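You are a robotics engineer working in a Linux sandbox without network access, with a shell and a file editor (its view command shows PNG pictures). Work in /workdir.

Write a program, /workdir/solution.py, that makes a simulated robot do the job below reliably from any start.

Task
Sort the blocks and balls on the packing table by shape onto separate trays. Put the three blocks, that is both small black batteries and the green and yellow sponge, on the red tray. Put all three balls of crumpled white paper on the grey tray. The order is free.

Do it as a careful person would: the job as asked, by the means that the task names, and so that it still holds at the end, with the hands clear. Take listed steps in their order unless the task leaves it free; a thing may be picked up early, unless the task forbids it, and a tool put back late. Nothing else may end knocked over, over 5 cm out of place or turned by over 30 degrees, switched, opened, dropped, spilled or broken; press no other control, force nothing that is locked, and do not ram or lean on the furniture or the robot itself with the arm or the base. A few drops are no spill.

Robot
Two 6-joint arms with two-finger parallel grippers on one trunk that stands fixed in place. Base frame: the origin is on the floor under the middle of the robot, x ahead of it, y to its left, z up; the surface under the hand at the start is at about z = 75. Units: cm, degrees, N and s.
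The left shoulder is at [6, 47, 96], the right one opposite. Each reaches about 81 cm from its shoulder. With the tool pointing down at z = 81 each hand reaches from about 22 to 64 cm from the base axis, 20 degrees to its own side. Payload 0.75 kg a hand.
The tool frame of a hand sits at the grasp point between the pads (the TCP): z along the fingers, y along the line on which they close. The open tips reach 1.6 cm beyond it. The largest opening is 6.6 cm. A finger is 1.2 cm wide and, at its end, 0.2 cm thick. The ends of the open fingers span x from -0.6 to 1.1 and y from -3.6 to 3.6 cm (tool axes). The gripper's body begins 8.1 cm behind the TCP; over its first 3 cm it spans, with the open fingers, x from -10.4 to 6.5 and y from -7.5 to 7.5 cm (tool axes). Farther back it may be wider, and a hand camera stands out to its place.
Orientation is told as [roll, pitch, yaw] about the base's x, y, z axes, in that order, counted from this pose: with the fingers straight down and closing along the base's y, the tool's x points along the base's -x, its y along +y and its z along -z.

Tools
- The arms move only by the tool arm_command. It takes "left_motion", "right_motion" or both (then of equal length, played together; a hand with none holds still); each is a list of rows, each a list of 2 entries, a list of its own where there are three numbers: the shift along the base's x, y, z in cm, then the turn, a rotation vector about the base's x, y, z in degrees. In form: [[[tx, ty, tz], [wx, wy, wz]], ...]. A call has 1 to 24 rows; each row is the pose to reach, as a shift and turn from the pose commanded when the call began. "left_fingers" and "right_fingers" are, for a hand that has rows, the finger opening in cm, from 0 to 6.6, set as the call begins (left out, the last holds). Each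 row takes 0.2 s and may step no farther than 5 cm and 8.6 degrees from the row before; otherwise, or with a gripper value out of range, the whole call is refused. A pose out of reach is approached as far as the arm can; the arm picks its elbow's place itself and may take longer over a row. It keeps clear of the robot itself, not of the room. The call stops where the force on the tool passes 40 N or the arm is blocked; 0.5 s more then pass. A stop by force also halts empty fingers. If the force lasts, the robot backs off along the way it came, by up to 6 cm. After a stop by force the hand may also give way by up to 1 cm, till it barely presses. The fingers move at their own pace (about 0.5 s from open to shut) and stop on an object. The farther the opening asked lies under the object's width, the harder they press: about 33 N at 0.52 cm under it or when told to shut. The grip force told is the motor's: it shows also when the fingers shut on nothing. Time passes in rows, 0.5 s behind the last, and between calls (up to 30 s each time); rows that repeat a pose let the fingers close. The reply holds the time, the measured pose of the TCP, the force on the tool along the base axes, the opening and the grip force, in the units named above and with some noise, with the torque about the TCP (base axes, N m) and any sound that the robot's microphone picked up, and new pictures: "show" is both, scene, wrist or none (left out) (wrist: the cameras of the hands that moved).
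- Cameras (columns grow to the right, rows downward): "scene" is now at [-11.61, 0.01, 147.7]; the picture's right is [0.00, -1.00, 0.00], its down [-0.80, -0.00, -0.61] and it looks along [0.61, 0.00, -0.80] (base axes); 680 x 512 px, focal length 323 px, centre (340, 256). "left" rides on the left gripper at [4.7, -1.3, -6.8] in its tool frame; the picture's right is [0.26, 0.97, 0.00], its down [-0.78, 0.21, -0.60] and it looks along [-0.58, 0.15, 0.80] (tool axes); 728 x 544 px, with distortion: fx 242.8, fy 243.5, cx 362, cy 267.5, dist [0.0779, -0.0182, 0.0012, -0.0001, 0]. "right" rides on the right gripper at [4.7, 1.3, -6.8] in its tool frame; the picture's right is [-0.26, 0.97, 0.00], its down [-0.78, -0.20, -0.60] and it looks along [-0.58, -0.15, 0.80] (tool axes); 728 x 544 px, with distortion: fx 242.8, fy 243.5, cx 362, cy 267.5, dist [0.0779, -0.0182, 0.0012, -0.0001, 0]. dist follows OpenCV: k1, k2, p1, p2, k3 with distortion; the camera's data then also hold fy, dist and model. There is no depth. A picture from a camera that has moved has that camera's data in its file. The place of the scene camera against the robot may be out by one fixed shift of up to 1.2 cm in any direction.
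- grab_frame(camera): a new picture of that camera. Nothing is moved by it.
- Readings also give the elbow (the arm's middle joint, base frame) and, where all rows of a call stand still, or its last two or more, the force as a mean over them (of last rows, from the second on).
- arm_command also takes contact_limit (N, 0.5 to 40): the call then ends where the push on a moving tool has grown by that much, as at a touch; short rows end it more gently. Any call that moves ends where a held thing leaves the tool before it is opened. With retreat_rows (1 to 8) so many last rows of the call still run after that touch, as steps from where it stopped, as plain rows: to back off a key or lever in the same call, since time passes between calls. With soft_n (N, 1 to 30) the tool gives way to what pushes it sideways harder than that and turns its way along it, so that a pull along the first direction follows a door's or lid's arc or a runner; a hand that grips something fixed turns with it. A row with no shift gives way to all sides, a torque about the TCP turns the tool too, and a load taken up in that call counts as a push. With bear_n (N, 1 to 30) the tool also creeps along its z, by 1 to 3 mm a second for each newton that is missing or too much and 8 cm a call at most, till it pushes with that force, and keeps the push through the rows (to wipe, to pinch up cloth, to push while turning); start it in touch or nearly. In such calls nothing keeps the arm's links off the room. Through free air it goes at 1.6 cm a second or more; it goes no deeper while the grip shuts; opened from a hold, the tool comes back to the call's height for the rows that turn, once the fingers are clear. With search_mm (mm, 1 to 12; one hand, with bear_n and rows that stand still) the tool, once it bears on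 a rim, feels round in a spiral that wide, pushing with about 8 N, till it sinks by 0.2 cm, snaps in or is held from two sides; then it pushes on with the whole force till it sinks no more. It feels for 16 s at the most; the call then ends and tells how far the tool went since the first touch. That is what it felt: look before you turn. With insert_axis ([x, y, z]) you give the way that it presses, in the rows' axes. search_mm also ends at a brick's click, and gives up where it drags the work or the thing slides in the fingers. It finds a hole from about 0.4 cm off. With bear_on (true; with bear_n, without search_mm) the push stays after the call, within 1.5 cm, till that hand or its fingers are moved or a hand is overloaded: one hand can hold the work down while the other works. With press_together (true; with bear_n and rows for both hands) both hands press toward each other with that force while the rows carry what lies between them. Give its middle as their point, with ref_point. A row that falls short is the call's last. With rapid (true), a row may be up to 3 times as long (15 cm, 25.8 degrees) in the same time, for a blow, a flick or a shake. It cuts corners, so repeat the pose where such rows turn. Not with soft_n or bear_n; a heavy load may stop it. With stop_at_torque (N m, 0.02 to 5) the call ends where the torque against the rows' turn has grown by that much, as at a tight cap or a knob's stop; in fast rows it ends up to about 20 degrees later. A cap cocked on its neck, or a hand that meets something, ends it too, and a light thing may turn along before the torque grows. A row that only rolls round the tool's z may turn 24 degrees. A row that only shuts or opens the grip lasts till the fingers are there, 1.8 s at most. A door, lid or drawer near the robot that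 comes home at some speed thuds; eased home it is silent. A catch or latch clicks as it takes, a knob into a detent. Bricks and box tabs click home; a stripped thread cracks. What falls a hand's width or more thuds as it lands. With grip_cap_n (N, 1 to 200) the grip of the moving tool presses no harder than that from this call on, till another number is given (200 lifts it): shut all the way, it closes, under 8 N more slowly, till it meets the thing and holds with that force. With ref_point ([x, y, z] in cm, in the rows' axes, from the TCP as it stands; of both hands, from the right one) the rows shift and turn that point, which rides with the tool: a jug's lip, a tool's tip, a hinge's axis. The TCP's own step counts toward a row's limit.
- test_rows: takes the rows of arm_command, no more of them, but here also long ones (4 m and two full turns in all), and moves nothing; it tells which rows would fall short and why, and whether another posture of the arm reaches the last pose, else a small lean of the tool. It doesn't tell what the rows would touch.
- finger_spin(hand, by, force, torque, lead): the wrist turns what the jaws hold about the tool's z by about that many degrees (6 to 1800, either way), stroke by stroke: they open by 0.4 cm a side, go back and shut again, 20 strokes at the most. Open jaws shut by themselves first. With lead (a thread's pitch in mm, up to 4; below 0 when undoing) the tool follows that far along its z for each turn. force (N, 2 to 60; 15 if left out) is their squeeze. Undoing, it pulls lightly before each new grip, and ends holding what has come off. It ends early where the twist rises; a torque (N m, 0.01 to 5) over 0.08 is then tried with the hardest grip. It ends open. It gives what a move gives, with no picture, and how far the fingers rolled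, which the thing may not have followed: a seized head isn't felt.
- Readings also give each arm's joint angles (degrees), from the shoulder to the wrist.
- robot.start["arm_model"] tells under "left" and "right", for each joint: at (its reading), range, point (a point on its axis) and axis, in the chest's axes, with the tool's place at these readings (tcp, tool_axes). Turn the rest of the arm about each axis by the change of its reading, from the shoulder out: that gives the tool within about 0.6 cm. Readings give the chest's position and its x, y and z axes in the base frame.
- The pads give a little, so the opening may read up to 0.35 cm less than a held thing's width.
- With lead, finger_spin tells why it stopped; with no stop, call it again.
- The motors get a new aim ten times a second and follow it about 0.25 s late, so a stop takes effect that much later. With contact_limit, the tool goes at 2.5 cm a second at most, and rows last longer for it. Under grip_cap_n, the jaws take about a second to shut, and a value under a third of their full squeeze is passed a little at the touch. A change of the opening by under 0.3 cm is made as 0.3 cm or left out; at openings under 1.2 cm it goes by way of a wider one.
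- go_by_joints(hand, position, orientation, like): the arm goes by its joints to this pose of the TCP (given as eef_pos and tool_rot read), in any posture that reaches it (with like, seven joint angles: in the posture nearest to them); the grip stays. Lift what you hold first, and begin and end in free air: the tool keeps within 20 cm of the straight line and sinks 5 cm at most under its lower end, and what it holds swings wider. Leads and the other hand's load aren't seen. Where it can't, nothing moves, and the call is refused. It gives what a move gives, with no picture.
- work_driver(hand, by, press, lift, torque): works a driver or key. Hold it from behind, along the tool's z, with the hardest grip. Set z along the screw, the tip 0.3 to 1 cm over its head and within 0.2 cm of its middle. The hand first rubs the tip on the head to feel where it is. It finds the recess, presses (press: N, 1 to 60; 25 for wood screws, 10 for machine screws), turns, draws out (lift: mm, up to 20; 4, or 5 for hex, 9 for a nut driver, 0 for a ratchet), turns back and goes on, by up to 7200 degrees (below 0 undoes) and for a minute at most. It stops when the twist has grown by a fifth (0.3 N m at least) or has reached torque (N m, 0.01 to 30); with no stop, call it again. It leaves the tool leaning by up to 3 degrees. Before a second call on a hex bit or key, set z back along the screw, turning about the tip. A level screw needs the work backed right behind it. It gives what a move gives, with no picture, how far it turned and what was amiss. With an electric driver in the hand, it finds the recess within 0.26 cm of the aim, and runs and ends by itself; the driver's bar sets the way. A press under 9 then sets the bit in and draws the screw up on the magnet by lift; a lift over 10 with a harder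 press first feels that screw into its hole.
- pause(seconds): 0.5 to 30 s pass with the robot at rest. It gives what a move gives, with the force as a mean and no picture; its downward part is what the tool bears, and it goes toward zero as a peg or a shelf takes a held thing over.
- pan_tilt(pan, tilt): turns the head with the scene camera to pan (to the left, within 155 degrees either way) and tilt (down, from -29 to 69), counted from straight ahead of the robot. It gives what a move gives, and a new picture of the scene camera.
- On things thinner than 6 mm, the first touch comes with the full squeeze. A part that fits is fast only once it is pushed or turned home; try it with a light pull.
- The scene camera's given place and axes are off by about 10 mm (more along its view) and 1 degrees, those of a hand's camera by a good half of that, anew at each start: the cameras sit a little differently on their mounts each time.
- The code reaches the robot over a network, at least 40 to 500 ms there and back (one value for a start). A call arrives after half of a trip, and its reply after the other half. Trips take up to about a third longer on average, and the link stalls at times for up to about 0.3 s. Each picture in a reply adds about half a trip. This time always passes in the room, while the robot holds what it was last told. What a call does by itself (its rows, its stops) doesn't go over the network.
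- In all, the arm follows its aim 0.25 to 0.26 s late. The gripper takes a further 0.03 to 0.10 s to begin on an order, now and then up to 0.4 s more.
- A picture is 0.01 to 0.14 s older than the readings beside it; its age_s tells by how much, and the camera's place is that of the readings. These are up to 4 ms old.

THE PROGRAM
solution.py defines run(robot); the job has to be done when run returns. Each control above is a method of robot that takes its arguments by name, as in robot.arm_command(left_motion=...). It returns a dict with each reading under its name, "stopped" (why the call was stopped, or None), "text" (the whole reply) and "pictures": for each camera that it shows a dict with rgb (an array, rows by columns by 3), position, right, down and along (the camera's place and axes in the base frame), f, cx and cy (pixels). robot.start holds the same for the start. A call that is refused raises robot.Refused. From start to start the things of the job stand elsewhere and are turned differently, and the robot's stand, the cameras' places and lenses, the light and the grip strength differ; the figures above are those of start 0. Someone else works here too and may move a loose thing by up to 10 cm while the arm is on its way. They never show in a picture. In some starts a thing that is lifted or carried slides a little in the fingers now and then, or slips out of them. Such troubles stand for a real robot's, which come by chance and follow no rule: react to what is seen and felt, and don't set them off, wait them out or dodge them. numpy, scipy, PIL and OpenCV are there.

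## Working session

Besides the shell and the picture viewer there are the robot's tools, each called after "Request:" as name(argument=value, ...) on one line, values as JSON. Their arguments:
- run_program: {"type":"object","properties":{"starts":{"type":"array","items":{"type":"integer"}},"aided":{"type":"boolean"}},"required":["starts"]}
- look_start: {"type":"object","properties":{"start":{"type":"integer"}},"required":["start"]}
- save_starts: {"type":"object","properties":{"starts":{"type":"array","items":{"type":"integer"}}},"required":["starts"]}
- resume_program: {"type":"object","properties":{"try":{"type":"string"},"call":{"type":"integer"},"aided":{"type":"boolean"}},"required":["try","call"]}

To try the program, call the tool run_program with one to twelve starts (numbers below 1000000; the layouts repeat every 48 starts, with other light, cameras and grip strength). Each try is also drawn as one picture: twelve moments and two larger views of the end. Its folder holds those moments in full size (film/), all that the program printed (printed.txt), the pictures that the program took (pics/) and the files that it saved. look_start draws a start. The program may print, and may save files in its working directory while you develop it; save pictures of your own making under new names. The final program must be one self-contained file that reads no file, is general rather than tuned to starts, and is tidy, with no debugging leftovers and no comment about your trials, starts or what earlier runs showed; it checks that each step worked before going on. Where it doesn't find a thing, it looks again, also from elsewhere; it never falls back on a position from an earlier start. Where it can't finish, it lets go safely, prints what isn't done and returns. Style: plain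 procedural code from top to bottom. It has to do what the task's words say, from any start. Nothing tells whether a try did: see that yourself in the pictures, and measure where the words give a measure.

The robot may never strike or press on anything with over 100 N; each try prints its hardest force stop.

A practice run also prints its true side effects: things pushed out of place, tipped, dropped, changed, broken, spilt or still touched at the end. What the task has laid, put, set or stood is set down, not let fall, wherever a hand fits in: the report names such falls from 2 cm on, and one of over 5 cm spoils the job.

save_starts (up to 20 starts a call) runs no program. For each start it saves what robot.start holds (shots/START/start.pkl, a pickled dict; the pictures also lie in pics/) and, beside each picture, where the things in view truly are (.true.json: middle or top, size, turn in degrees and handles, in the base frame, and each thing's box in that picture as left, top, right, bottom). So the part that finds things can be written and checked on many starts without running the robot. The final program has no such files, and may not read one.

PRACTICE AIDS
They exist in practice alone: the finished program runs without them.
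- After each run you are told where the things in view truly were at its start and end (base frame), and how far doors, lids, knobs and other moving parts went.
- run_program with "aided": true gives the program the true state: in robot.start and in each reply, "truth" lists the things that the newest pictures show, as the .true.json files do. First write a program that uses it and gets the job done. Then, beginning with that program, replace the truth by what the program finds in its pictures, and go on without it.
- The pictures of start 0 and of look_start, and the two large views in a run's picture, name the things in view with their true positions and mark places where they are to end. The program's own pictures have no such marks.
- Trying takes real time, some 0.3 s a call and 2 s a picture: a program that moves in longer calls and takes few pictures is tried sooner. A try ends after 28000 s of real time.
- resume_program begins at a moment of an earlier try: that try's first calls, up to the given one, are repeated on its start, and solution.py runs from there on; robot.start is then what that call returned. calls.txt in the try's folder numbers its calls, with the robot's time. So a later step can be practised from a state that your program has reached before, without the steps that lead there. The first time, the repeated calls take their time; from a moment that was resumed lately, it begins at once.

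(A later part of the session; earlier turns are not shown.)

Request:
run_program(starts=[15,97,108,135,96,106,121,134], aided=true)

```text
start 15: the program ran to its end; ended at 348 s after 243 calls; force stops 0; side effects: none; picture: runs/030_start15/film.png
truly, at the start (base frame, cm): printer battery middle [26.1, -14.6, 76.5], turned -153.0 degrees; red tray top [67.9, -13.5, 75.3], turned -80.0 degrees; printer battery middle [30.5, 10.8, 76.5], turned 180.0 degrees; sponge middle [39.3, -31.6, 76.6]; crumpled wrapper middle [35.9, 21.9, 77.0], turned 105.0 degrees; grey tray top [63.0, 11.5, 75.4], turned -90.0 degrees; paper ball middle [35.5, -0.7, 77.2], turned 6.0 degrees; paper ball middle [41.7, 35.2, 77.2], turned 28.0 degrees; green pass sticker middle [55.0, 25.1, 75.1], turned -90.0 degrees; parcel scale tare button middle [53.8, 39.0, 76.9], slid to -0.0 (shut 0.0, open 0.2); green pass sticker middle [60.0, 25.5, 75.1], turned -80.0 degrees; sticker sheet middle [60.0, 25.5, 75.0], turned -86.0 degrees; grey tray middle [63.0, 11.5, 76.5], turned -90.0 degrees; green pass sticker middle [65.0, 25.8, 75.1], turned -70.0 degrees
truly, at the end (base frame, cm): printer battery middle [56.7, -13.8, 76.9], turned 113.0 degrees; red tray top [67.5, -12.7, 75.3], turned -82.0 degrees; printer battery middle [54.6, -8.3, 76.9], turned 101.0 degrees; sponge middle [66.1, -9.7, 77.0]; crumpled wrapper middle [57.6, 9.9, 77.4], turned 142.0 degrees; grey tray top [62.8, 11.7, 75.4], turned -90.0 degrees; paper ball middle [58.3, 17.5, 77.7], turned -11.0 degrees; paper ball middle [67.9, 13.5, 77.3], turned 3.0 degrees; parcel scale tare button middle [53.8, 39.0, 76.9], slid to -0.0 (shut 0.0, open 0.2); mailer box right flap middle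 [66.7, -52.4, 82.6], turned to 152.0 degrees (shut 0.0, open 180.0); parcel scale middle [64.5, 46.5, 75.9], turned -90.0 degrees; long wrapped lamp middle [66.8, -46.2, 77.4], turned -88.0 degrees; short wrapped lamp middle [64.3, -37.3, 77.4], turned -88.0 degrees; long wrapped lamp middle [66.1, -41.5, 77.4], turned -88.0 degrees; mailer box middle [65.9, -39.2, 78.0], turned -88.0 degrees
truly, parts that move: parcel scale tare button slides from 0 (shut) to 2 (open) mm: -0 at the start, -0 to -0 on the way, -0 at the end; mailer box right flap turns from 0 (shut) to 180 (open) degrees: 152 at the start, 152 to 152 on the way, 152 at the end; mailer box left flap turns from 0 (shut) to 180 (open) degrees: 180.1 at the start, 180.1 to 180.1 on the way, 180.1 at the end; mailer box lid turns from 0 (shut) to 180 (open) degrees: 180.4 at the start, 180.4 to 180.4 on the way, 180.4 at the end
Done: the blocks are on the red tray, the balls on the grey tray.

start 97: the program ran to its end; ended at 368 s after 247 calls; force stops 0; side effects: none; picture: runs/030_start97/film.png
truly, at the start (base frame, cm): printer battery middle [27.8, -20.8, 76.5], turned -69.0 degrees; red tray top [60.0, -15.0, 75.3], turned -90.0 degrees; printer battery middle [25.1, 1.6, 76.5], turned 150.0 degrees; sponge middle [26.3, -42.2, 76.6]; crumpled wrapper middle [29.7, 12.4, 77.0], turned -114.0 degrees; grey tray top [58.0, 6.5, 75.4], turned -90.0 degrees; paper ball middle [36.8, -8.7, 77.2], turned -130.0 degrees; paper ball middle [38.0, 33.9, 77.2], turned 129.0 degrees; mailer box left flap middle [60.7, -30.4, 80.8], turned to 180.1 degrees (shut 0.0, open 180.0); green pass sticker middle [50.0, 20.1, 75.1], turned -90.0 degrees; red tray middle [60.0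, -15.0, 77.5], turned -90.0 degrees; grey tray middle [58.0, 6.5, 76.5], turned -90.0 degrees; green pass sticker middle [55.0, 20.5, 75.1], turned -80.0 degrees; sticker sheet middle [55.0, 20.5, 75.0], turned -86.0 degrees; long wrapped lamp middle [60.6, -37.3, 77.4], turned -89.0 degrees; short wrapped lamp middle [59.3, -42.3, 77.4], turned -88.0 degrees
truly, at the end (base frame, cm): printer battery middle [48.6, -11.3, 76.9], turned -87.0 degrees; red tray top [60.0, -15.0, 75.3], turned -90.0 degrees; printer battery middle [60.3, -18.2, 76.9], turned 110.0 degrees; sponge middle [49.6, -19.2, 77.0]; crumpled wrapper middle [52.5, 3.0, 77.4], turned -14.0 degrees; grey tray top [58.0, 6.6, 75.4], turned -90.0 degrees; paper ball middle [59.3, 10.0, 77.7], turned -103.0 degrees; paper ball middle [53.4, 11.6, 77.7], turned 105.0 degrees; mailer box right flap middle [61.7, -57.4, 82.6], turned to 152.0 degrees (shut 0.0, open 180.0); parcel scale tare button middle [48.7, 34.1, 76.9], slid to -0.0 (shut 0.0, open 0.2); short wrapped lamp middle [59.3, -42.3, 77.4], turned -88.0 degrees; long wrapped lamp middle [61.1, -46.5, 77.4], turned -88.0 degrees; long wrapped lamp middle [61.8, -51.1, 77.4], turned -88.0 degrees; mailer box middle [61.0, -44.2, 78.0], turned -88.0 degrees; parcel scale middle [59.5, 41.5, 75.9], turned -90.0 degrees; long wrapped lamp middle [60.6, -37.3, 77.4], turned -89.0 degrees
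truly, parts that move: mailer box left flap turns from 0 (shut) to 180 (open) degrees: 180.1 at the start, 180.1 to 180.1 on the way, 180.1 at the end; parcel scale tare button slides from 0 (shut) to 2 (open) mm: -0 at the start, -0 to -0 on the way, -0 at the end; mailer box right flap turns from 0 (shut) to 180 (open) degrees: 152 at the start, 152 to 152 on the way, 152 at the end; mailer box lid turns from 0 (shut) to 180 (open) degrees: 180.4 at the start, 180.4 to 180.4 on the way, 180.4 at the end
Done: the blocks are on the red tray, the balls on the grey tray.

start 108: the program ran to its end; ended at 349 s after 220 calls; force stops 0; side effects: none; picture: runs/030_start108/film.png
truly, at the start (base frame, cm): printer battery middle [24.3, -12.1, 76.5], turned 49.0 degrees; red tray top [55.0, -5.0, 75.3], turned -90.0 degrees; printer battery middle [27.3, 12.4, 76.5], turned 71.0 degrees; sponge middle [27.5, -28.2, 76.6]; crumpled wrapper middle [33.9, 25.1, 76.8], turned 67.0 degrees; grey tray top [53.0, 16.5, 75.4], turned -90.0 degrees; paper ball middle [29.7, 3.0, 77.2], turned 8.0 degrees; paper ball middle [28.1, 33.5, 77.2], turned -40.0 degrees; green pass sticker middle [45.0, 30.1, 75.1], turned -90.0 degrees; green pass sticker middle [50.0, 30.5, 75.1], turned -80.0 degrees; sticker sheet middle [50.0, 30.5, 75.0], turned -86.0 degrees; green pass sticker middle [55.0, 30.8, 75.1], turned -70.0 degrees; parcel scale tare button middle [43.8, 44.0, 76.9], slid to -0.0 (shut 0.0, open 0.2); grey tray middle [53.0, 16.5, 76.5], turned -90.0 degrees; marker pen middle [66.0, 32.0, 75.9], turned -70.0 degrees; mailer box left flap middle [55.7, -20.4, 80.8], turned to 180.1 degrees (shut 0.0, open 180.0)
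truly, at the end (base frame, cm): printer battery middle [55.0, -8.6, 76.9], turned -79.0 degrees; red tray top [54.7, -4.9, 75.3], turned -90.0 degrees; printer battery middle [43.9, -1.3, 76.9], turned 15.0 degrees; sponge middle [44.3, -10.2, 77.0]; crumpled wrapper middle [49.1, 13.1, 77.2], turned 179.0 degrees; grey tray top [53.0, 16.5, 75.4], turned -90.0 degrees; paper ball middle [55.3, 19.7, 77.7], turned -12.0 degrees; paper ball middle [47.2, 17.7, 77.3], turned -49.0 degrees; parcel scale tare button middle [43.8, 44.0, 76.9], slid to -0.0 (shut 0.0, open 0.2); mailer box right flap middle [56.7, -47.4, 82.6], turned to 152.0 degrees (shut 0.0, open 180.0); parcel scale middle [54.5, 51.5, 75.9], turned -90.0 degrees; long wrapped lamp middle [56.8, -41.2, 77.4], turned -88.0 degrees; long wrapped lamp middle [56.1, -36.5, 77.4], turned -88.0 degrees; blue bin middle [59.9, -68.2, 81.5], turned -96.0 degrees; green pass sticker middle [45.0, 30.1, 75.1], turned -90.0 degrees; short wrapped lamp middle [54.3, -32.3, 77.4], turned -88.0 degrees
truly, parts that move: parcel scale tare button slides from 0 (shut) to 2 (open) mm: -0 at the start, -0 to -0 on the way, -0 at the end; mailer box left flap turns from 0 (shut) to 180 (open) degrees: 180.1 at the start, 180.1 to 180.1 on the way, 180.1 at the end; mailer box right flap turns from 0 (shut) to 180 (open) degrees: 152 at the start, 152 to 152 on the way, 152 at the end
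Done: the blocks are on the red tray, the balls on the grey tray.

start 135: the program ran to its end; ended at 470 s after 362 calls; force stops 0; side effects: none; picture: runs/030_start135/film.png
truly, at the start (base frame, cm): printer battery middle [42.7, -16.2, 76.5], turned -54.0 degrees; red tray top [65.0, -10.0, 75.3], turned -90.0 degrees; printer battery middle [32.3, 10.6, 76.5], turned -57.0 degrees; sponge middle [28.1, -27.0, 76.6]; crumpled wrapper middle [40.3, 20.2, 77.0], turned 164.0 degrees; grey tray top [63.0, 11.5, 75.4], turned -90.0 degrees; paper ball middle [38.3, -5.3, 77.2], turned 140.0 degrees; paper ball middle [42.6, 31.9, 77.2], turned -16.0 degrees; green pass sticker middle [55.0, 25.1, 75.1], turned -90.0 degrees; green pass sticker middle [60.0, 25.5, 75.1], turned -80.0 degrees; sticker sheet middle [60.0, 25.5, 75.0], turned -86.0 degrees; parcel scale tare button middle [53.8, 39.0, 76.9], slid to -0.0 (shut 0.0, open 0.2); grey tray middle [63.0, 11.5, 76.5], turned -90.0 degrees
truly, at the end (base frame, cm): printer battery middle [54.9, -15.4, 76.9], turned -85.0 degrees; red tray top [65.0, -10.0, 75.3], turned -90.0 degrees; printer battery middle [56.1, -7.6, 76.9], turned -55.0 degrees; sponge middle [65.1, -11.9, 77.0]; crumpled wrapper middle [58.6, 10.4, 77.4], turned 145.0 degrees; paper ball middle [65.9, 17.2, 77.7], turned 157.0 degrees; paper ball middle [61.0, 16.6, 77.7], turned -70.0 degrees; parcel scale tare button middle [53.8, 39.0, 76.9], slid to -0.0 (shut 0.0, open 0.2); mailer box right flap middle [66.7, -52.4, 82.6], turned to 152.0 degrees (shut 0.0, open 180.0); parcel scale middle [64.5, 46.5, 75.9], turned -90.0 degrees; long wrapped lamp middle [66.8, -46.2, 77.4], turned -88.0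 degrees; short wrapped lamp middle [64.3, -37.3, 77.4], turned -88.0 degrees; long wrapped lamp middle [66.1, -41.5, 77.4], turned -88.0 degrees; mailer box middle [65.9, -39.2, 78.0], turned -88.0 degrees
truly, parts that move: parcel scale tare button slides from 0 (shut) to 2 (open) mm: -0 at the start, -0 to -0 on the way, -0 at the end; mailer box right flap turns from 0 (shut) to 180 (open) degrees: 152 at the start, 152 to 152 on the way, 152 at the end; mailer box left flap turns from 0 (shut) to 180 (open) degrees: 180.1 at the start, 180.1 to 180.1 on the way, 180.1 at the end; mailer box lid turns from 0 (shut) to 180 (open) degrees: 180.4 at the start, 180.4 to 180.4 on the way, 180.4 at the end
Done: the blocks are on the red tray, the balls on the grey tray.

start 96: the program ran to its end; ended at 476 s after 239 calls; force stops 0; side effects: none; picture: runs/030_start96/film.png
truly, at the start (base frame, cm): printer battery middle [31.6, -13.5, 76.5], turned -71.0 degrees; red tray top [65.0, 0.0, 75.3], turned -90.0 degrees; printer battery middle [42.1, 16.1, 76.5], turned -49.0 degrees; sponge middle [33.1, -26.0, 76.6]; crumpled wrapper middle [46.6, 39.0, 77.0], turned -11.0 degrees; grey tray top [63.0, 21.5, 75.4], turned -90.0 degrees; paper ball middle [29.2, 6.1, 77.2], turned -81.0 degrees; paper ball middle [30.6, 37.8, 77.2], turned 124.0 degrees; green pass sticker middle [55.0, 35.1, 75.1], turned -90.0 degrees; green pass sticker middle [60.0, 35.5, 75.1], turned -80.0 degrees; sticker sheet middle [60.0, 35.5, 75.0], turned -86.0 degrees; mailer box left flap middle [65.7, -15.4, 80.8], turned to 180.1 degrees (shut 0.0, open 180.0); grey tray middle [63.0, 21.5, 76.5], turned -90.0 degrees; red tray middle [65.0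, 0.0, 77.5], turned -90.0 degrees; green pass sticker middle [65.0, 35.8, 75.1], turned -70.0 degrees; long wrapped lamp middle [65.6, -22.3, 77.4], turned -89.0 degrees
truly, at the end (base frame, cm): printer battery middle [54.3, -6.5, 76.9], turned -91.0 degrees; red tray top [64.5, -0.6, 75.3], turned -89.0 degrees; printer battery middle [53.8, 4.6, 76.9], turned -88.0 degrees; sponge middle [61.7, -0.9, 77.0]; crumpled wrapper middle [57.7, 17.9, 77.4], turned -17.0 degrees; grey tray top [63.0, 21.5, 75.4], turned -90.0 degrees; paper ball middle [57.4, 25.1, 77.7], turned -76.0 degrees; paper ball middle [67.0, 24.9, 77.7], turned 92.0 degrees; parcel scale tare button middle [53.7, 49.1, 76.9], slid to -0.0 (shut 0.0, open 0.2); green pass sticker middle [55.0, 35.2, 75.1], turned -90.0 degrees; mailer box right flap middle [66.7, -42.4, 82.6], turned to 152.0 degrees (shut 0.0, open 180.0); parcel scale middle [64.5, 56.5, 75.9], turned -90.0 degrees; green pass sticker middle [60.0, 35.5, 75.1], turned -80.0 degrees; sticker sheet middle [60.0, 35.5, 75.0], turned -86.0 degrees
truly, parts that move: mailer box left flap turns from 0 (shut) to 180 (open) degrees: 180.1 at the start, 180.1 to 180.1 on the way, 180.1 at the end; mailer box right flap turns from 0 (shut) to 180 (open) degrees: 152 at the start, 152 to 152 on the way, 152 at the end; parcel scale tare button slides from 0 (shut) to 2 (open) mm: -0 at the start, -0 to -0 on the way, -0 at the end
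Done: the blocks are on the red tray, the balls on the grey tray.

start 106: the program ran to its end; ended at 763 s after 575 calls; force stops 0; side effects: none; picture: runs/030_start106/film.png
truly, at the start (base frame, cm): printer battery middle [29.2, -15.0, 76.5], turned -150.0 degrees; red tray top [65.0, 0.0, 75.3], turned -90.0 degrees; printer battery middle [42.7, 11.4, 76.5], turned -46.0 degrees; sponge middle [47.7, -18.9, 76.6]; crumpled wrapper middle [35.3, 26.8, 77.0], turned -103.0 degrees; grey tray top [63.0, 21.5, 75.4], turned -90.0 degrees; paper ball middle [33.2, 12.6, 77.2], turned -146.0 degrees; paper ball middle [29.4, 38.4, 77.2], turned -32.0 degrees; green pass sticker middle [55.0, 35.1, 75.1], turned -90.0 degrees; green pass sticker middle [60.0, 35.5, 75.1], turned -80.0 degrees; sticker sheet middle [60.0, 35.5, 75.0], turned -86.0 degrees; parcel scale tare button middle [53.7, 49.1, 76.9], slid to -0.0 (shut 0.0, open 0.2); grey tray middle [63.0, 21.5, 76.5], turned -90.0 degrees; green pass sticker middle [65.0, 35.8, 75.1], turned -70.0 degrees; parcel scale middle [64.5, 56.5, 75.9], turned -90.0 degrees; marker pen middle [76.0, 37.0, 75.9], turned -70.0 degrees
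truly, at the end (base frame, cm): printer battery middle [55.1, -4.8, 76.9], turned 90.0 degrees; red tray top [65.5, 0.5, 75.3], turned -89.0 degrees; printer battery middle [53.9, 4.1, 76.9], turned 176.0 degrees; sponge middle [52.6, -25.7, 76.6]; crumpled wrapper middle [58.0, 19.1, 77.4], turned -23.0 degrees; grey tray top [62.5, 21.7, 75.3], turned -90.0 degrees; paper ball middle [67.6, 25.7, 77.6], turned -147.0 degrees; paper ball middle [57.6, 26.7, 77.6], turned -70.0 degrees; parcel scale tare button middle [53.7, 49.1, 76.9], slid to -0.0 (shut 0.0, open 0.2); green pass sticker middle [55.0, 35.4, 75.1], turned -91.0 degrees; mailer box right flap middle [67.8, -42.7, 82.6], turned to 152.3 degrees (shut 0.0, open 180.0); parcel scale middle [64.5, 56.5, 75.9], turned -90.0 degrees; green pass sticker middle [60.0, 35.6, 75.1], turned -81.0 degrees; sticker sheet middle [60.0, 35.6, 75.0], turned -87.0 degrees
truly, parts that move: parcel scale tare button slides from 0 (shut) to 2 (open) mm: -0 at the start, -0 to -0 on the way, -0 at the end; mailer box right flap turns from 0 (shut) to 180 (open) degrees: 152 at the start, 152 to 152.3 on the way, 152.3 at the end; mailer box left flap turns from 0 (shut) to 180 (open) degrees: 180.1 at the start, 180.1 to 180.4 on the way, 180.4 at the end
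Not done: the red tray lacks 1 of its 3 things

start 121: the program ran to its end; ended at 540 s after 442 calls; force stops 0; side effects: none; picture: runs/030_start121/film.png
truly, at the start (base frame, cm): printer battery middle [29.8, -3.8, 76.5], turned -94.0 degrees; red tray top [65.0, 0.0, 75.3], turned -90.0 degrees; printer battery middle [30.4, 16.0, 76.5], turned -158.0 degrees; sponge middle [29.2, -21.7, 76.6]; crumpled wrapper middle [45.4, 36.0, 77.0], turned 87.0 degrees; grey tray top [63.0, 21.5, 75.4], turned -90.0 degrees; paper ball middle [33.1, 4.0, 77.2], turned 73.0 degrees; paper ball middle [36.3, 40.9, 77.2], turned -128.0 degrees; green pass sticker middle [55.0, 35.1, 75.1], turned -90.0 degrees; parcel scale tare button middle [53.7, 49.1, 76.9], slid to -0.0 (shut 0.0, open 0.2); green pass sticker middle [60.0, 35.5, 75.1], turned -80.0 degrees; sticker sheet middle [60.0, 35.5, 75.0], turned -86.0 degrees; green pass sticker middle [65.0, 35.8, 75.1], turned -70.0 degrees; grey tray middle [63.0, 21.5, 76.5], turned -90.0 degrees; parcel scale middle [64.5, 56.5, 75.9], turned -90.0 degrees; marker pen middle [76.0, 37.0, 75.9], turned -70.0 degrees
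truly, at the end (base frame, cm): printer battery middle [51.4, -3.9, 76.9], turned -5.0 degrees; red tray top [63.4, -0.3, 75.3], turned -92.0 degrees; printer battery middle [51.8, 4.3, 76.9], turned -97.0 degrees; sponge middle [59.8, -2.4, 77.0]; crumpled wrapper middle [57.3, 17.9, 77.4], turned 158.0 degrees; grey tray top [62.7, 21.7, 75.4], turned -91.0 degrees; paper ball middle [66.5, 24.4, 77.7], turned -123.0 degrees; paper ball middle [57.4, 25.8, 77.7], turned 178.0 degrees; green pass sticker middle [55.0, 35.2, 75.1], turned -90.0 degrees; mailer box right flap middle [66.7, -42.4, 82.6], turned to 152.0 degrees (shut 0.0, open 180.0); parcel scale middle [64.5, 56.5, 75.9], turned -90.0 degrees; green pass sticker middle [60.0, 35.5, 75.1], turned -80.0 degrees; sticker sheet middle [60.0, 35.5, 75.0], turned -86.0 degrees
truly, parts that move: parcel scale tare button slides from 0 (shut) to 2 (open) mm: -0 at the start, -0 to -0 on the way, -0 at the end; mailer box right flap turns from 0 (shut) to 180 (open) degrees: 152 at the start, 152 to 152 on the way, 152 at the end; mailer box left flap turns from 0 (shut) to 180 (open) degrees: 180.1 at the start, 180.1 to 180.1 on the way, 180.1 at the end
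Done: the blocks are on the red tray, the balls on the grey tray.

start 134: the program ran to its end; ended at 369 s after 226 calls; force stops 0; side effects: none; picture: runs/030_start134/film.png
truly, at the start (base frame, cm): printer battery middle [37.6, -14.9, 76.5], turned -28.0 degrees; red tray top [70.1, -13.2, 75.3], turned -86.0 degrees; printer battery middle [28.6, 0.2, 76.5], turned 100.0 degrees; sponge middle [27.9, -31.4, 76.6]; crumpled wrapper middle [44.9, 18.5, 77.0], turned -80.0 degrees; grey tray top [63.0, 11.5, 75.4], turned -90.0 degrees; paper ball middle [42.0, 4.2, 77.2], turned 134.0 degrees; paper ball middle [34.9, 26.0, 77.2], turned -106.0 degrees; green pass sticker middle [55.0, 25.1, 75.1], turned -90.0 degrees; green pass sticker middle [60.0, 25.5, 75.1], turned -80.0 degrees; sticker sheet middle [60.0, 25.5, 75.0], turned -86.0 degrees; grey tray middle [63.0, 11.5, 76.5], turned -90.0 degrees; parcel scale tare button middle [53.7, 39.1, 76.9], slid to -0.0 (shut 0.0, open 0.2); mailer box left flap middle [65.7, -25.4, 80.8], turned to 180.1 degrees (shut 0.0, open 180.0); green pass sticker middle [65.0, 25.8, 75.1], turned -70.0 degrees; long wrapped lamp middle [65.6, -32.3, 77.4], turned -89.0 degrees
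truly, at the end (base frame, cm): printer battery middle [58.9, -8.2, 76.9], turned -70.0 degrees; red tray top [70.1, -13.2, 75.3], turned -86.0 degrees; printer battery middle [58.6, -16.6, 76.9], turned 94.0 degrees; sponge middle [67.9, -12.6, 77.0]; crumpled wrapper middle [58.9, 7.7, 77.4], turned -10.0 degrees; grey tray top [63.0, 11.5, 75.4], turned -90.0 degrees; paper ball middle [64.9, 12.9, 77.7], turned 157.0 degrees; paper ball middle [56.5, 16.2, 77.7], turned -161.0 degrees; parcel scale tare button middle [53.7, 39.1, 76.9], slid to -0.0 (shut 0.0, open 0.2); mailer box right flap middle [66.7, -52.4, 82.6], turned to 152.0 degrees (shut 0.0, open 180.0); parcel scale middle [64.5, 46.5, 75.9], turned -90.0 degrees; long wrapped lamp middle [66.8, -46.1, 77.4], turned -88.0 degrees; short wrapped lamp middle [64.3, -37.3, 77.4], turned -88.0 degrees; long wrapped lamp middle [66.1, -41.5, 77.4], turned -88.0 degrees; mailer box middle [66.0, -39.2, 78.0], turned -88.0 degrees
truly, parts that move: parcel scale tare button slides from 0 (shut) to 2 (open) mm: -0 at the start, -0 to -0 on the way, -0 at the end; mailer box left flap turns from 0 (shut) to 180 (open) degrees: 180.1 at the start, 180.1 to 180.1 on the way, 180.1 at the end; mailer box right flap turns from 0 (shut) to 180 (open) degrees: 152 at the start, 152 to 152 on the way, 152 at the end; mailer box lid turns from 0 (shut) to 180 (open) degrees: 180.4 at the start, 180.4 to 180.4 on the way, 180.4 at the end
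Done: the blocks are on the red tray, the balls on the grey tray.
```

```bash
cd /workdir; python3 dev/ev.py 030_start106 030_start121 | cut -c1-330
```

```text
== 030_start106
49 long ball[35.39,27.32]y73 left o0 0.8 grip [253,10,0] put [58.5,18.4] [-16,12,0] s-0.08 w3.73>3.59 s-0.11 wrapper>58.5,18.8,77.4
79 ball[29.73,39.06]y5 left o0 0 grip [350,0,0] put [57.9,26.8] [-46,2,0] s-0.06 w3.63>3.56 s0.01 ball>58.1,26.4,77.7
112 ball[32.99,13.14]y6 left o0 1.9 grip [336,6,0] put [67,26] [-16,24,0] s-0.02 w3.75>3.66 s0.13 wrapper>57.9,18.9,77.4 grey>62.5,21.5,75.3 ball>67.6,25.6,77.6 ball>57.5,26.5,77.6
144 battery[42.28,11.87]y42 left o0 6.1 grip [42,24,0] put [53.7,5.4] [-90,30,0] s0.09 w3.98>3.98 s0.46 battery>53.3,3.9,76.9
177 battery[28.84,-14.11]y-61 right o0 6.1 grip [119,24,0] put [53.6,-4.4] [-1,30,0] s0.28 w3.98>3.98 s0.16 battery>54.3,-5.0,76.9
283 sponge[47.16,-18.01]y54 right via=('right',2.4) o2.4 1.9 grip [54,0,0] put [28,-6] [75,0,0] s0.25 w2.21>1.29 TAKE! battery>54.1,-4.5,76.9 battery>53.3,4.5,76.9 red>64.7,0.5,75.3 sponge>46.5,-18.3,76.6
401 sponge[45.89,-17.38]y-58 right via=('right',2.4) o2.4 2.4 grip [-58,2,0] put [28,-6] [75,0,0] s0.22 TAKE! battery>55.1,-4.8,76.9 battery>53.9,4.1,76.9 red>65.5,0.5,75.3 sponge>48.9,-19.9,76.6
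461 sponge[48.6,-19.08]y-42 right via=('right',-2.4) o-2.4 3.9 grip [138,0,0] put [28,-6] [75,0,0] s0.16 TAKE! sponge>49.8,-24.0,76.6
575 sponge[49.48,-22.97]y-57 right via=('right',2.4) o2.4 5.3 grip [-57,20,0] put [28,12] [90,16,0] s0.04 TAKE! sponge>52.6,-25.7,76.6
== 030_start121
48 long ball[45.35,35.8]y81 left o0 0.9 grip [261,10,0] put [58.1,17.3] [-17,12,0] s-0.14 w3.93>3.7 s-0.19 wrapper>57.3,17.8,77.4 grey>62.7,21.7,75.4
57 ball[32.22,3.65]y13 left o0 0.1 grip [328,0,0] put [57.2,25.9] [-47,0,0] SIGHT! HOME_IN! TAKE!
88 ball[36.21,40.82]y38 left o0 0.1 grip [368,0,0] put [57.2,25.8] [-47,0,0] s-0.03 w3.79>3.51 s-0.03 ball>57.4,25.8,77.7
120 battery[28.34,-3.94]y-6 right o0 6.4 grip [-6,18,0] put [52.6,-5.7] [88,26,0] s0.13 w3.98>3.96 s0.52 battery>51.8,-4.2,76.9 red>63.7,-0.4,75.3
153 battery[29.19,15.78]y-68 left o0 3.8 grip [-68,16,0] put [51.6,3.9] [-2,26,0] s-0.03 w3.96>3.96 s0.18 battery>51.5,-3.9,76.9 battery>51.8,4.3,76.9 red>63.4,-0.2,75.3
268 sponge[27.29,-21.8]y-59 right o2.4 6.5 grip [121,26,0] put [60.1,-2.6] [27,32,0] s0.0 TAKE! sponge>26.6,-20.2,76.6
279 ball[32.18,3.66]y6 left o0 1.9 grip [246,6,0] put [66.2,24.7] [-17,24,0] SIGHT! HOME_IN! TAKE!
392 sponge[24.74,-20.26]y-47 right o2.4 9.6 grip [133,24,0] put [60,-2.6] [27,32,0] s-0.08 w3.47>3.16 s-0.22 sponge>59.8,-2.4,77.0
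404 ball[32.19,3.61]y17 left o0 2.1 grip [47,6,0] put [66.1,24.7] [-18,24,0] SIGHT! HOME_IN! TAKE!
442 ball[32.24,3.64]y13 left o0 2.4 grip [178,6,0] put [66.1,24.7] [-18,24,0] s0.03 w4.14>3.84 s0.23 ball>66.5,24.4,77.7
```

View /workdir/runs/030_start106/film.png

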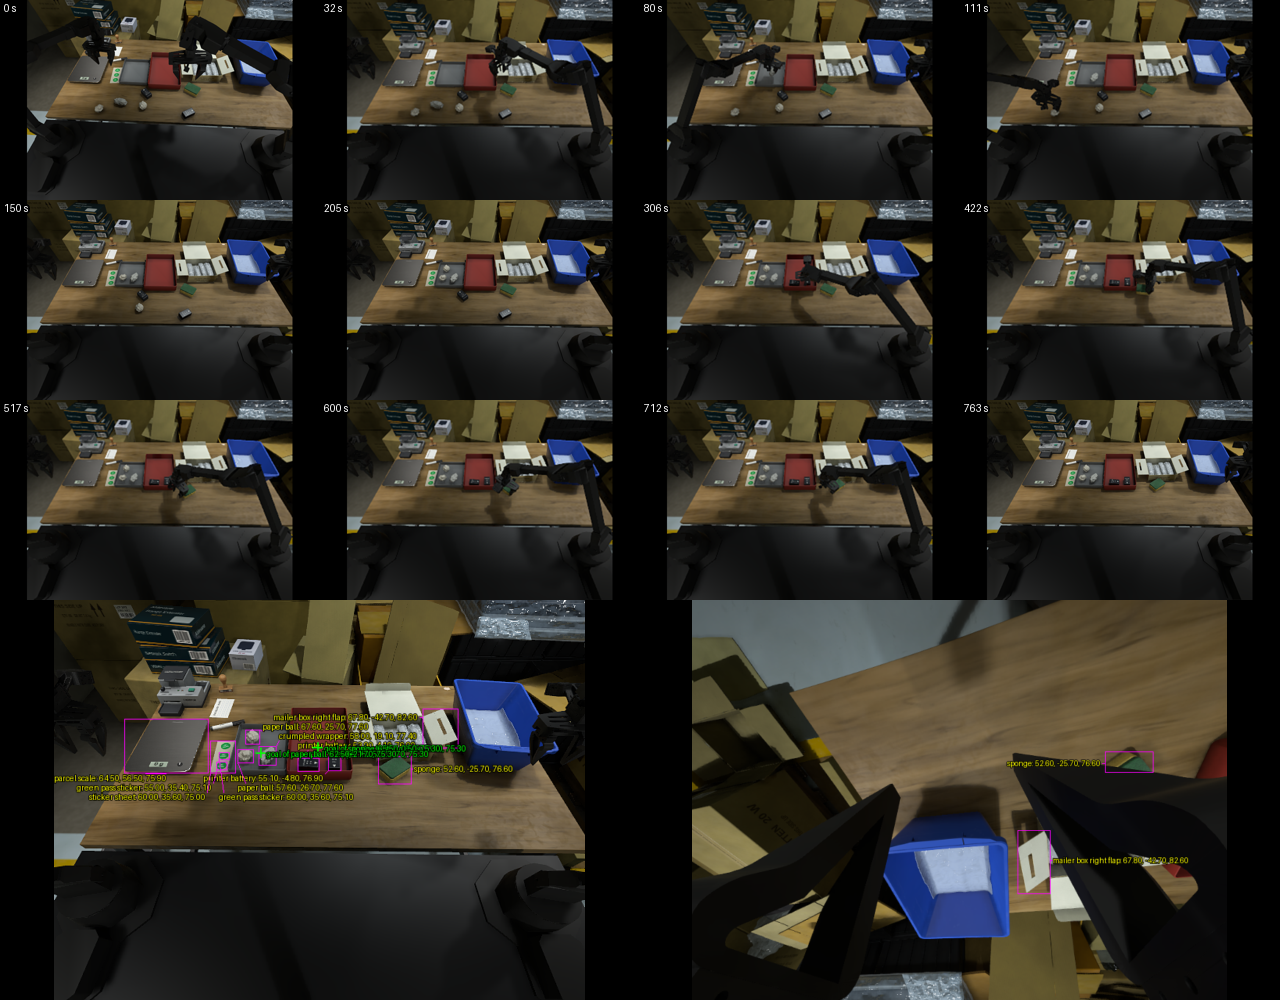

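```bash
cd /workdir && cat dev/slide_line.txt; cat dev/sv.py; awk '/#177 /,/#283 /' runs/030_start106/trace.txt | grep -v grab_frame | cut -c1-200
```

```text
        _say("SLIDE", way, _r([ahead, aside, wrap(turn[0] - turn_of(job, hand)[0]), aim, lead, (sponge["at"] - before["at"]) @ inward[:2], sponge["top"] - position(job, hand)[2]], 2), _r([sponge["covered"], sponge["clash"]]), _true(job, hand))
"""sponge attempts, one line each"""
import sys,re,ast
for r in sys.argv[1:]:
    print('==',r); o=None; on=False
    L=open(f'/workdir/runs/{r}/trace.txt').read().split('\n')
    for j,l in enumerate(L):
        w=l.split(' ')[0]
        if w=='PLAN':
            on='sponge' in l; last=None; n=0
            if on: o=[next(x.split()[0] for x in L[j:] if x.startswith('  #')) if any(x.startswith('  #') for x in L[j:]) else '',re.sub(r'sponge| s[\d.]+ v\S+ c\S+|\.0\b|via=None |cost | put.*','',l[5:]).replace(', ',',')]
        if not on: continue
        if w=='SLIDE':
            v=ast.literal_eval(l[l.index('['):l.index(']')+1]); n+=1
            if last and v[0]>last[0]+0.5: o.append(f"({last[0]:.1f} {last[1]:+.2f} t{last[2]:+.0f} m{last[5]:.1f})")
            last=v
        if 'grip_cap' in l: o.append(f"n{n} end{last[0]:.1f} aim{last[3]:+.2f} w"+l.split(' w ')[1].split()[0] if last else 'top w'+l.split(' w ')[1].split()[0])
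        elif w=='LEAVE': o.append(l[5:])
        elif "_fingers': 0.0" in l: o.append('chk'+l.split(' w ')[1].split()[0])
        if w in('HOME_IN','TAKE','SET_DOWN','CARRY','SIGHT') and l.split()[1] in('None','False'): o.append(w+f'!n{n}')
        if w=='SURVEY': print(*o); on=False
SURVEY ({'red': [64.7, 0.8, -0.5], 'grey': [63.0, 22.6, -0.6]}, 9, 'todo', ['sponge[47.16, -18.01]y54 s4.0 v0.99 c77/5'], 'done', ['battery[53.98, -4.34]y-4 s4.0 v0.99 c24/7', 'battery[53.13, 4.44]y82
PLAN sponge[47.16, -18.01]y54 s4.0 v0.99 c77/5 right via=('right', 2.4) o2.4 cost 1.9 grip [54.0, 0.0, 0.0] put [28.0, -6.0] [75.0, 0.0, 0.0]
  #178 r 10 [13.0, 31.8, -12.2] {'right_fingers': 6.6} -> [45.36, -20.72, 91.98] [54.0, 1.0, -0.0] F [-15.0, -10.0, -4.0] w 6.55 0.1  
  #179 r 3 [0.4, 0.8, -3.5] {'right_fingers': 6.6} -> [45.71, -19.82, 88.56] [55.0, -0.0, 0.0] F [-10.0, -7.0, 1.0] w 6.55 0.2  
SIGHT sponge[46.78, -17.85]y54 s4.0 v1.00 c58/6
  #181 r 5 [-0.3, 0.0, -7.5] {'right_fingers': 6.6} -> [45.89, -19.65, 81.52] [55.0, 0.0, 0.0] F [4.0, 2.0, 6.0] w 6.55 0.1  
  #182 r 1 [-0.5, -0.2, -0.4]  -> [45.26, -20.01, 80.47] [54.0, -0.0, 0.0] F [8.0, 5.0, 3.0] w 6.55 0.2  
  #183 r 1 [0.1, 0.2, 0.6]  -> [45.03, -19.97, 80.49] [54.0, -1.0, 0.0] F [-9.0, -7.0, -2.0] w 6.55 0.1  
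SIGHT sponge[46.81, -18.33]y54 s4.0 v1.00 c61/5
HOME_IN ([46.9, -18.39], [54.0, 0.0, 0.0])
  #185 r 5 [-2.9, -4.9, 2.5]  -> [41.95, -24.42, 82.74] [53.0, -1.0, 0.0] F [15.0, 10.0, -4.0] w 6.55 0.0  
  #186 r 3 [0.2, -0.4, -1.0]  -> [42.25, -24.78, 82.32] [53.0, 1.0, -0.0] F [9.0, 7.0, -1.0] w 6.55 0.1  
  #187 r 3 [-0.1, -0.0, -1.0]  -> [42.35, -24.75, 82.01] [53.0, 1.0, -1.0] F [5.0, 3.0, 4.0] w 6.55 0.2  
  #188 r 3 [-0.2, -0.1, -1.0]  -> [41.96, -25.01, 80.98] [54.0, -0.0, 0.0] F [-14.0, -8.0, 1.0] w 6.55 0.1  
  #189 r 3 [0.2, 0.2, -1.0]  -> [41.97, -24.94, 79.93] [53.0, -1.0, 0.0] F [-11.0, -6.0, 4.0] w 6.55 0.1  
  #190 r 3 [0.2, 0.1, -1.0]  -> [42.32, -24.82, 79.03] [53.0, 0.0, -0.0] F [-5.0, -3.0, 4.0] w 6.55 0.0  
  #191 r 2 [-0.2, -0.0, -0.5]  -> [42.47, -24.7, 78.75] [53.0, 1.0, -0.0] F [4.0, 2.0, 6.0] w 6.55 0.1  
SINK 0.25
SLIDE 1.0 [7.49, -0.13, -0.75, -0.06, 0.0, -0.21, 1.02] [22.8, 3.1] ([47.7, -18.9, 76.6], 58, 78.2)
  #193 r 2 [0.6, 0.5, -0.2]  -> [42.68, -24.42, 78.18] [53.0, -0.0, 0.0] F [-14.0, -8.0, 3.0] w 6.55 0.1  
SLIDE 1.0 [7.14, -0.18, -0.19, -0.06, 0.0, 0.0, 1.55] [24.7, 3.3] ([47.7, -18.9, 76.6], 58, 78.2)
  #195 r 2 [0.6, 0.5, 0.3]  -> [43.29, -23.85, 78.42] [53.0, -0.0, -0.0] F [-13.0, -9.0, 3.0] w 6.55 0.1  
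SLIDE 1.0 [6.36, 0.05, 0.57, -0.06, 0.0, 0.04, 1.3] [28.1, 3.6] ([47.7, -18.9, 76.6], 58, 78.2)
  #197 r 2 [0.4, 0.6, 0.1]  -> [43.72, -23.33, 78.47] [53.0, -0.0, 0.0] F [-13.0, -10.0, 2.0] w 6.55 0.0  
SLIDE 1.0 [5.68, 0.17, 0.04, -0.06, 0.0, -0.01, 1.24] [31.1, 3.8] ([47.7, -18.9, 76.6], 58, 78.2)
  #199 r 2 [0.3, 0.7, 0.0]  -> [44.05, -22.63, 78.45] [53.0, -0.0, -0.0] F [-14.0, -9.0, 2.0] w 6.55 0.1  
SLIDE 1.0 [4.92, 0.06, -0.06, -0.06, 0.0, -0.01, 1.29] [34.4, 3.9] ([47.7, -18.9, 76.6], 58, 78.2)
  #201 r 2 [0.4, 0.6, 0.0]  -> [44.37, -22.07, 78.46] [53.0, 0.0, 0.0] F [-13.0, -10.0, 2.0] w 6.55 0.1  
SLIDE 1.0 [4.44, 0.02, 0.92, -0.06, 0.0, 0.16, 1.29] [36.1, 3.9] ([47.8, -18.7, 76.6], 59, 78.2)
  #203 r 2 [0.4, 0.6, 0.0]  -> [44.82, -21.38, 78.53] [54.0, -0.0, 0.0] F [-14.0, -11.0, 3.0] w 6.55 0.0  
SLIDE 1.0 [4.23, 0.07, 3.67, -0.06, 0.0, 0.62, 1.22] [36.8, 3.8] ([47.9, -18.0, 76.6], 62, 78.2)
  #205 r 6 [-1.7, -2.8, -0.0]  -> [42.9, -24.11, 77.21] [58.0, -2.0, 1.0] F [15.0, 10.0, -7.0] w 6.55 0.1  
  #206 r 2 [0.3, -0.1, 1.3]  -> [43.19, -24.15, 78.5] [58.0, 0.0, -0.0] F [14.0, 9.0, -7.0] w 6.55 0.1  
SLIDE 1.0 [7.44, -0.54, 0.73, -0.3, 0.04, -0.01, 1.28] [23.1, 3.1] ([47.9, -18.0, 76.6], 63, 78.2)
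  #208 r 2 [0.8, 0.4, 0.0]  -> [43.94, -23.78, 79.22] [58.0, 1.0, -0.0] F [-12.0, -6.0, -2.0] w 6.55 0.1  
SLIDE 1.0 [6.78, 0.01, 0.33, -0.3, 0.04, 0.05, 0.62] [25.8, 3.3] ([47.9, -18.0, 76.6], 63, 78.2)
  #210 r 2 [0.3, 0.7, -0.7]  -> [44.58, -23.26, 79.09] [58.0, 1.0, -0.0] F [-13.0, -9.0, 2.0] w 6.55 0.0  
SLIDE 1.0 [5.93, 0.47, -0.81, -0.3, 0.04, -0.06, 0.76] [29.4, 3.3] ([47.9, -18.0, 76.6], 63, 78.2)
  #212 r 2 [-0.0, 0.9, -0.6]  -> [44.63, -22.3, 78.48] [58.0, -0.0, 0.0] F [-13.0, -9.0, 2.0] w 6.55 0.0  
SLIDE 1.0 [5.14, 0.03, 0.02, -0.3, 0.04, 0.05, 1.3] [33.1, 3.9] ([47.9, -18.0, 76.6], 63, 78.2)
  #214 r 2 [0.3, 0.7, 0.0]  -> [44.98, -21.61, 78.51] [58.0, -0.0, 0.0] F [-14.0, -10.0, 1.0] w 6.55 0.0  
SLIDE 1.0 [4.37, 0.01, 0.52, -0.3, 0.04, -0.01, 1.27] [36.3, 3.8] ([47.9, -18.0, 76.6], 63, 78.2)
  #216 r 2 [0.4, 0.6, -0.0]  -> [45.32, -21.02, 78.43] [58.0, 0.0, -0.0] F [-14.0, -11.0, 1.0] w 6.55 0.1  
SLIDE 1.0 [4.16, 0.05, 2.7, -0.3, 0.04, 0.46, 1.37] [37.0, 3.7] ([48.0, -17.4, 76.6], 66, 78.2)
  #218 r 6 [-1.7, -2.9, 0.1]  -> [43.41, -23.77, 77.36] [61.0, -1.0, 1.0] F [15.0, 10.0, -7.0] w 6.55 0.0  
  #219 r 2 [0.2, -0.1, 1.1]  -> [43.5, -23.91, 78.45] [61.0, 0.0, -0.0] F [15.0, 9.0, -6.0] w 6.55 0.1  
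SLIDE 1.0 [7.56, -0.68, 0.93, -0.35, 0.07, -0.01, 1.35] [22.6, 3.1] ([48.0, -17.4, 76.6], 66, 78.2)
  #221 r 2 [0.9, 0.4, 0.0]  -> [44.41, -23.48, 79.34] [61.0, 1.0, -1.0] F [-12.0, -6.0, -1.0] w 6.55 0.0  
SLIDE 1.0 [6.81, -0.02, 0.63, -0.35, 0.07, 0.06, 0.49] [25.7, 3.3] ([48.0, -17.4, 76.6], 66, 78.2)
  #223 r 2 [0.3, 0.7, -0.8]  -> [45.0, -22.96, 78.93] [62.0, 0.0, -0.0] F [-14.0, -10.0, 2.0] w 6.55 0.0  
SLIDE 1.0 [5.98, 0.42, -0.82, -0.35, 0.07, -0.09, 0.93] [29.2, 3.3] ([48.0, -17.4, 76.6], 66, 78.2)
  #225 r 2 [-0.1, 0.9, -0.4]  -> [44.94, -22.0, 78.46] [62.0, 0.0, -0.0] F [-14.0, -10.0, 2.0] w 6.55 0.0  
SLIDE 1.0 [5.23, -0.12, 0.0, -0.35, 0.07, 0.06, 1.27] [32.9, 3.9] ([48.0, -17.4, 76.6], 66, 78.2)
  #227 r 2 [0.4, 0.6, 0.0]  -> [45.32, -21.33, 78.51] [61.0, -0.0, -0.0] F [-14.0, -9.0, 2.0] w 6.55 0.0  
SLIDE 1.0 [4.46, -0.02, 0.36, -0.35, 0.07, 0.01, 1.25] [36.1, 3.7] ([48.0, -17.4, 76.6], 66, 78.2)
  #229 r 2 [0.4, 0.7, -0.0]  -> [45.79, -20.73, 78.52] [62.0, -0.0, 0.0] F [-15.0, -11.0, 2.0] w 6.55 0.0  
SLIDE 1.0 [4.1, 0.1, 3.38, -0.35, 0.07, 0.37, 1.3] [37.2, 3.5] ([48.0, -17.0, 76.6], 70, 78.2)
  #231 r 6 [-1.6, -3.0, -0.0]  -> [43.88, -23.63, 77.22] [65.0, -1.0, 1.0] F [14.0, 10.0, -7.0] w 6.55 0.0  
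  #232 r 2 [0.3, -0.1, 1.3]  -> [44.11, -23.75, 78.46] [65.0, -0.0, 0.0] F [15.0, 9.0, -6.0] w 6.55 0.0  
SLIDE 1.0 [7.5, -0.68, 1.39, -0.35, 0.13, -0.04, 1.37] [22.9, 3.1] ([48.0, -17.0, 76.6], 70, 78.2)
  #234 r 2 [0.8, 0.5, 0.0]  -> [44.95, -23.29, 79.15] [66.0, 1.0, -1.0] F [-10.0, -5.0, -2.0] w 6.55 0.1  
SLIDE 1.0 [6.79, -0.02, 0.01, -0.35, 0.13, 0.04, 0.68] [26.0, 3.3] ([48.0, -17.0, 76.6], 70, 78.2)
  #236 r 2 [0.2, 0.7, -0.7]  -> [45.37, -22.63, 79.14] [66.0, 1.0, -0.0] F [-14.0, -9.0, 2.0] w 6.55 0.0  
SLIDE 1.0 [6.01, 0.21, -0.57, -0.35, 0.13, 0.0, 0.69] [29.2, 3.5] ([48.0, -17.0, 76.6], 70, 78.2)
  #238 r 2 [-0.0, 0.8, -0.6]  -> [45.38, -21.74, 78.59] [66.0, 0.0, -0.0] F [-14.0, -10.0, 3.0] w 6.55 0.0  
SLIDE 1.0 [5.23, -0.09, 0.22, -0.35, 0.13, 0.03, 1.15] [32.9, 3.9] ([48.0, -17.0, 76.6], 70, 78.2)
  #240 r 2 [0.3, 0.7, -0.1]  -> [45.71, -21.11, 78.4] [66.0, -0.0, 0.0] F [-14.0, -10.0, 2.0] w 6.55 0.1  
SLIDE 1.0 [4.49, 0.01, -0.05, -0.35, 0.13, -0.03, 1.37] [36.1, 3.7] ([48.0, -17.0, 76.6], 70, 78.2)
  #242 r 2 [0.3, 0.7, 0.1]  -> [45.99, -20.39, 78.54] [66.0, 0.0, 0.0] F [-14.0, -11.0, 2.0] w 6.55 0.0  
SLIDE 1.0 [4.26, 0.06, 2.73, -0.35, 0.13, 0.53, 1.27] [36.7, 3.6] ([48.0, -16.4, 76.6], 74, 78.3)
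  #244 r 6 [-1.4, -2.9, -0.0]  -> [44.25, -23.24, 77.19] [68.0, -1.0, 1.0] F [14.0, 10.0, -6.0] w 6.55 0.1  
  #245 r 2 [0.3, -0.1, 1.3]  -> [44.6, -23.38, 78.5] [68.0, -0.0, 0.0] F [15.0, 9.0, -6.0] w 6.55 0.1  
SLIDE 1.0 [7.49, -0.54, 0.78, -0.35, 0.17, -0.06, 1.32] [23.0, 3.1] ([48.0, -16.4, 76.6], 73, 78.2)
  #247 r 2 [0.6, 0.6, 0.0]  -> [45.21, -22.97, 79.03] [69.0, 1.0, -0.0] F [-8.0, -5.0, -3.0] w 6.55 0.1  
SLIDE 1.0 [6.98, -0.08, 0.72, -0.35, 0.17, 0.09, 0.78] [25.1, 3.3] ([48.0, -16.4, 76.6], 73, 78.2)
  #249 r 2 [0.2, 0.7, -0.5]  -> [45.6, -22.12, 79.34] [70.0, 1.0, -1.0] F [-14.0, -11.0, 2.0] w 6.55 0.1  
SLIDE 1.0 [5.97, 0.15, -1.14, -0.35, 0.17, -0.07, 0.47] [29.5, 3.6] ([48.0, -16.4, 76.6], 73, 78.2)
  #251 r 2 [-0.0, 0.8, -0.8]  -> [45.64, -21.27, 78.44] [69.0, -0.0, 0.0] F [-14.0, -10.0, 2.0] w 6.55 0.2  
SLIDE 1.0 [5.23, -0.07, -0.81, -0.35, 0.17, 0.07, 1.27] [32.9, 3.9] ([48.0, -16.4, 76.6], 73, 78.2)
  #253 r 2 [0.2, 0.7, 0.1]  -> [45.77, -20.5, 78.45] [68.0, 0.0, 0.0] F [-14.0, -12.0, 3.0] w 6.55 0.1  
SLIDE 1.0 [4.46, -0.21, 0.74, -0.35, 0.17, -0.01, 1.32] [36.3, 3.8] ([48.0, -16.4, 76.6], 74, 78.2)
  #255 r 2 [0.5, 0.6, 0.0]  -> [46.34, -19.94, 78.51] [68.0, -0.0, 0.0] F [-14.0, -11.0, 2.0] w 6.55 0.0  
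SLIDE 1.0 [4.11, -0.1, 4.88, -0.35, 0.17, 0.35, 1.29] [37.3, 3.7] ([48.1, -16.0, 76.6], 78, 78.2)
  #257 r 2 [0.3, 0.7, -0.0]  -> [46.62, -19.33, 78.46] [73.0, -0.0, 0.0] F [-15.0, -11.0, 2.0] w 6.55 0.5  
SLIDE 1.0 [3.85, -0.17, 3.03, -0.35, 0.17, 0.4, 1.26] [37.7, 3.8] ([48.2, -15.7, 76.6], 81, 78.2)
  #259 r 7 [-0.8, -3.6, 0.0]  -> [45.35, -22.72, 77.2] [77.0, -1.0, 1.0] F [16.0, 10.0, -7.0] w 6.55 0.0  
  #260 r 2 [0.5, -0.2, 1.3]  -> [45.93, -22.88, 78.49] [76.0, 0.0, 0.0] F [16.0, 11.0, -6.0] w 6.55 0.0  
SLIDE 1.0 [7.27, -0.43, 0.3, -0.35, 0.07, -0.2, 1.26] [24.0, 3.2] ([48.1, -15.8, 76.6], 81, 78.2)
  #262 r 2 [0.5, 0.6, 0.0]  -> [46.51, -22.49, 79.11] [76.0, 1.0, -1.0] F [-10.0, -6.0, -2.0] w 6.55 0.0  
SLIDE 1.0 [6.81, 0.12, 0.29, -0.35, 0.07, 0.05, 0.66] [25.8, 3.3] ([48.1, -15.8, 76.6], 81, 78.2)
  #264 r 2 [-0.0, 0.8, -0.6]  -> [46.74, -21.51, 79.36] [77.0, 1.0, -1.0] F [-14.0, -10.0, 2.0] w 6.55 0.0  
SLIDE 1.0 [5.73, 0.31, -1.29, -0.35, 0.07, -0.06, 0.48] [30.4, 3.5] ([48.1, -15.8, 76.6], 81, 78.2)
  #266 r 3 [-0.2, 0.8, -0.9]  -> [46.56, -20.79, 78.41] [76.0, -0.0, 0.0] F [-16.0, -11.0, 2.0] w 6.55 0.1  
SLIDE 1.0 [5.14, -0.03, -0.02, -0.35, 0.07, 0.06, 1.33] [33.2, 3.9] ([48.1, -15.8, 76.6], 81, 78.2)
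  #268 r 2 [0.1, 0.7, 0.1]  -> [46.75, -20.09, 78.49] [76.0, -0.0, 0.0] F [-16.0, -11.0, 3.0] w 6.55 0.1  
SLIDE 1.0 [4.39, 0.09, 0.18, -0.35, 0.07, -0.02, 1.29] [36.3, 3.6] ([48.1, -15.8, 76.6], 81, 78.2)
  #270 r 2 [0.1, 0.7, 0.0]  -> [46.92, -19.45, 78.42] [75.0, -0.0, 0.0] F [-15.0, -12.0, 2.0] w 6.55 0.1  
SLIDE 1.0 [3.89, 0.12, 0.85, -0.35, 0.07, 0.15, 1.33] [37.6, 3.6] ([48.2, -15.7, 76.6], 82, 78.2)
  #272 r 2 [0.1, 0.8, 0.1]  -> [47.06, -18.81, 78.49] [76.0, 0.0, -0.0] F [-15.0, -12.0, 2.0] w 6.55 0.4  
SLIDE 1.0 [3.44, 0.07, 1.65, -0.35, 0.07, 0.2, 1.18] [38.7, 3.6] ([48.2, -15.6, 76.6], 82, 78.2)
  #274 r 2 [0.1, 0.7, 0.0]  -> [47.2, -18.01, 78.57] [78.0, -0.0, 0.0] F [-14.0, -13.0, 3.0] w 6.58 0.1  
SLIDE 1.0 [3.23, 0.1, 4.42, -0.35, 0.07, 0.58, 1.06] [39.4, 3.5] ([48.1, -15.0, 76.6], 87, 78.3)
  #276 r 6 [0.0, 0.0, 0.0] {'grip_cap_n': 8, 'right_fingers': 0.0} -> [47.27, -17.94, 78.52] [78.0, -0.0, 0.0] F [3.0, -0.0, 5.0] w 2.21 5.1  
  #277 r 5 [0.0, 0.0, 7.5]  -> [46.81, -17.9, 83.94] [78.0, -2.0, 2.0] F [-1.0, -1.0, -8.0] w 1.29 3.0  
  #278 r 2 [0.0, 0.0, 2.1]  -> [46.86, -17.84, 85.93] [78.0, -2.0, 2.0] F [-2.0, -1.0, -9.0] w 0.83 7.3  
TAKE None
  #279 r 3 [0.0, 0.0, 0.0] {'right_fingers': 6.6} -> [46.85, -17.73, 86.17] [78.0, -2.0, 1.0] F [-2.0, -2.0, -8.0] w 6.6 0.2  
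  #280 r 1 [0.0, 0.0, 1.8]  -> [46.82, -17.74, 87.72] [78.0, -2.0, 2.0] F [-1.0, -3.0, -8.0] w 6.6 0.0  
  #281 r 7 [-8.8, -8.0, 7.3]  -> [38.63, -25.18, 96.57] [36.0, 6.0, -2.0] F [12.0, 9.0, 1.0] w 6.6 0.1  
  #282 r 8 [-5.6, -26.8, 6.4] {'right_fingers': 6.6} -> [33.14, -51.94, 103.24] [-0.0, 0.0, 0.0] F [1.0, 0.0, -8.0] w 6.6 0.1  
```

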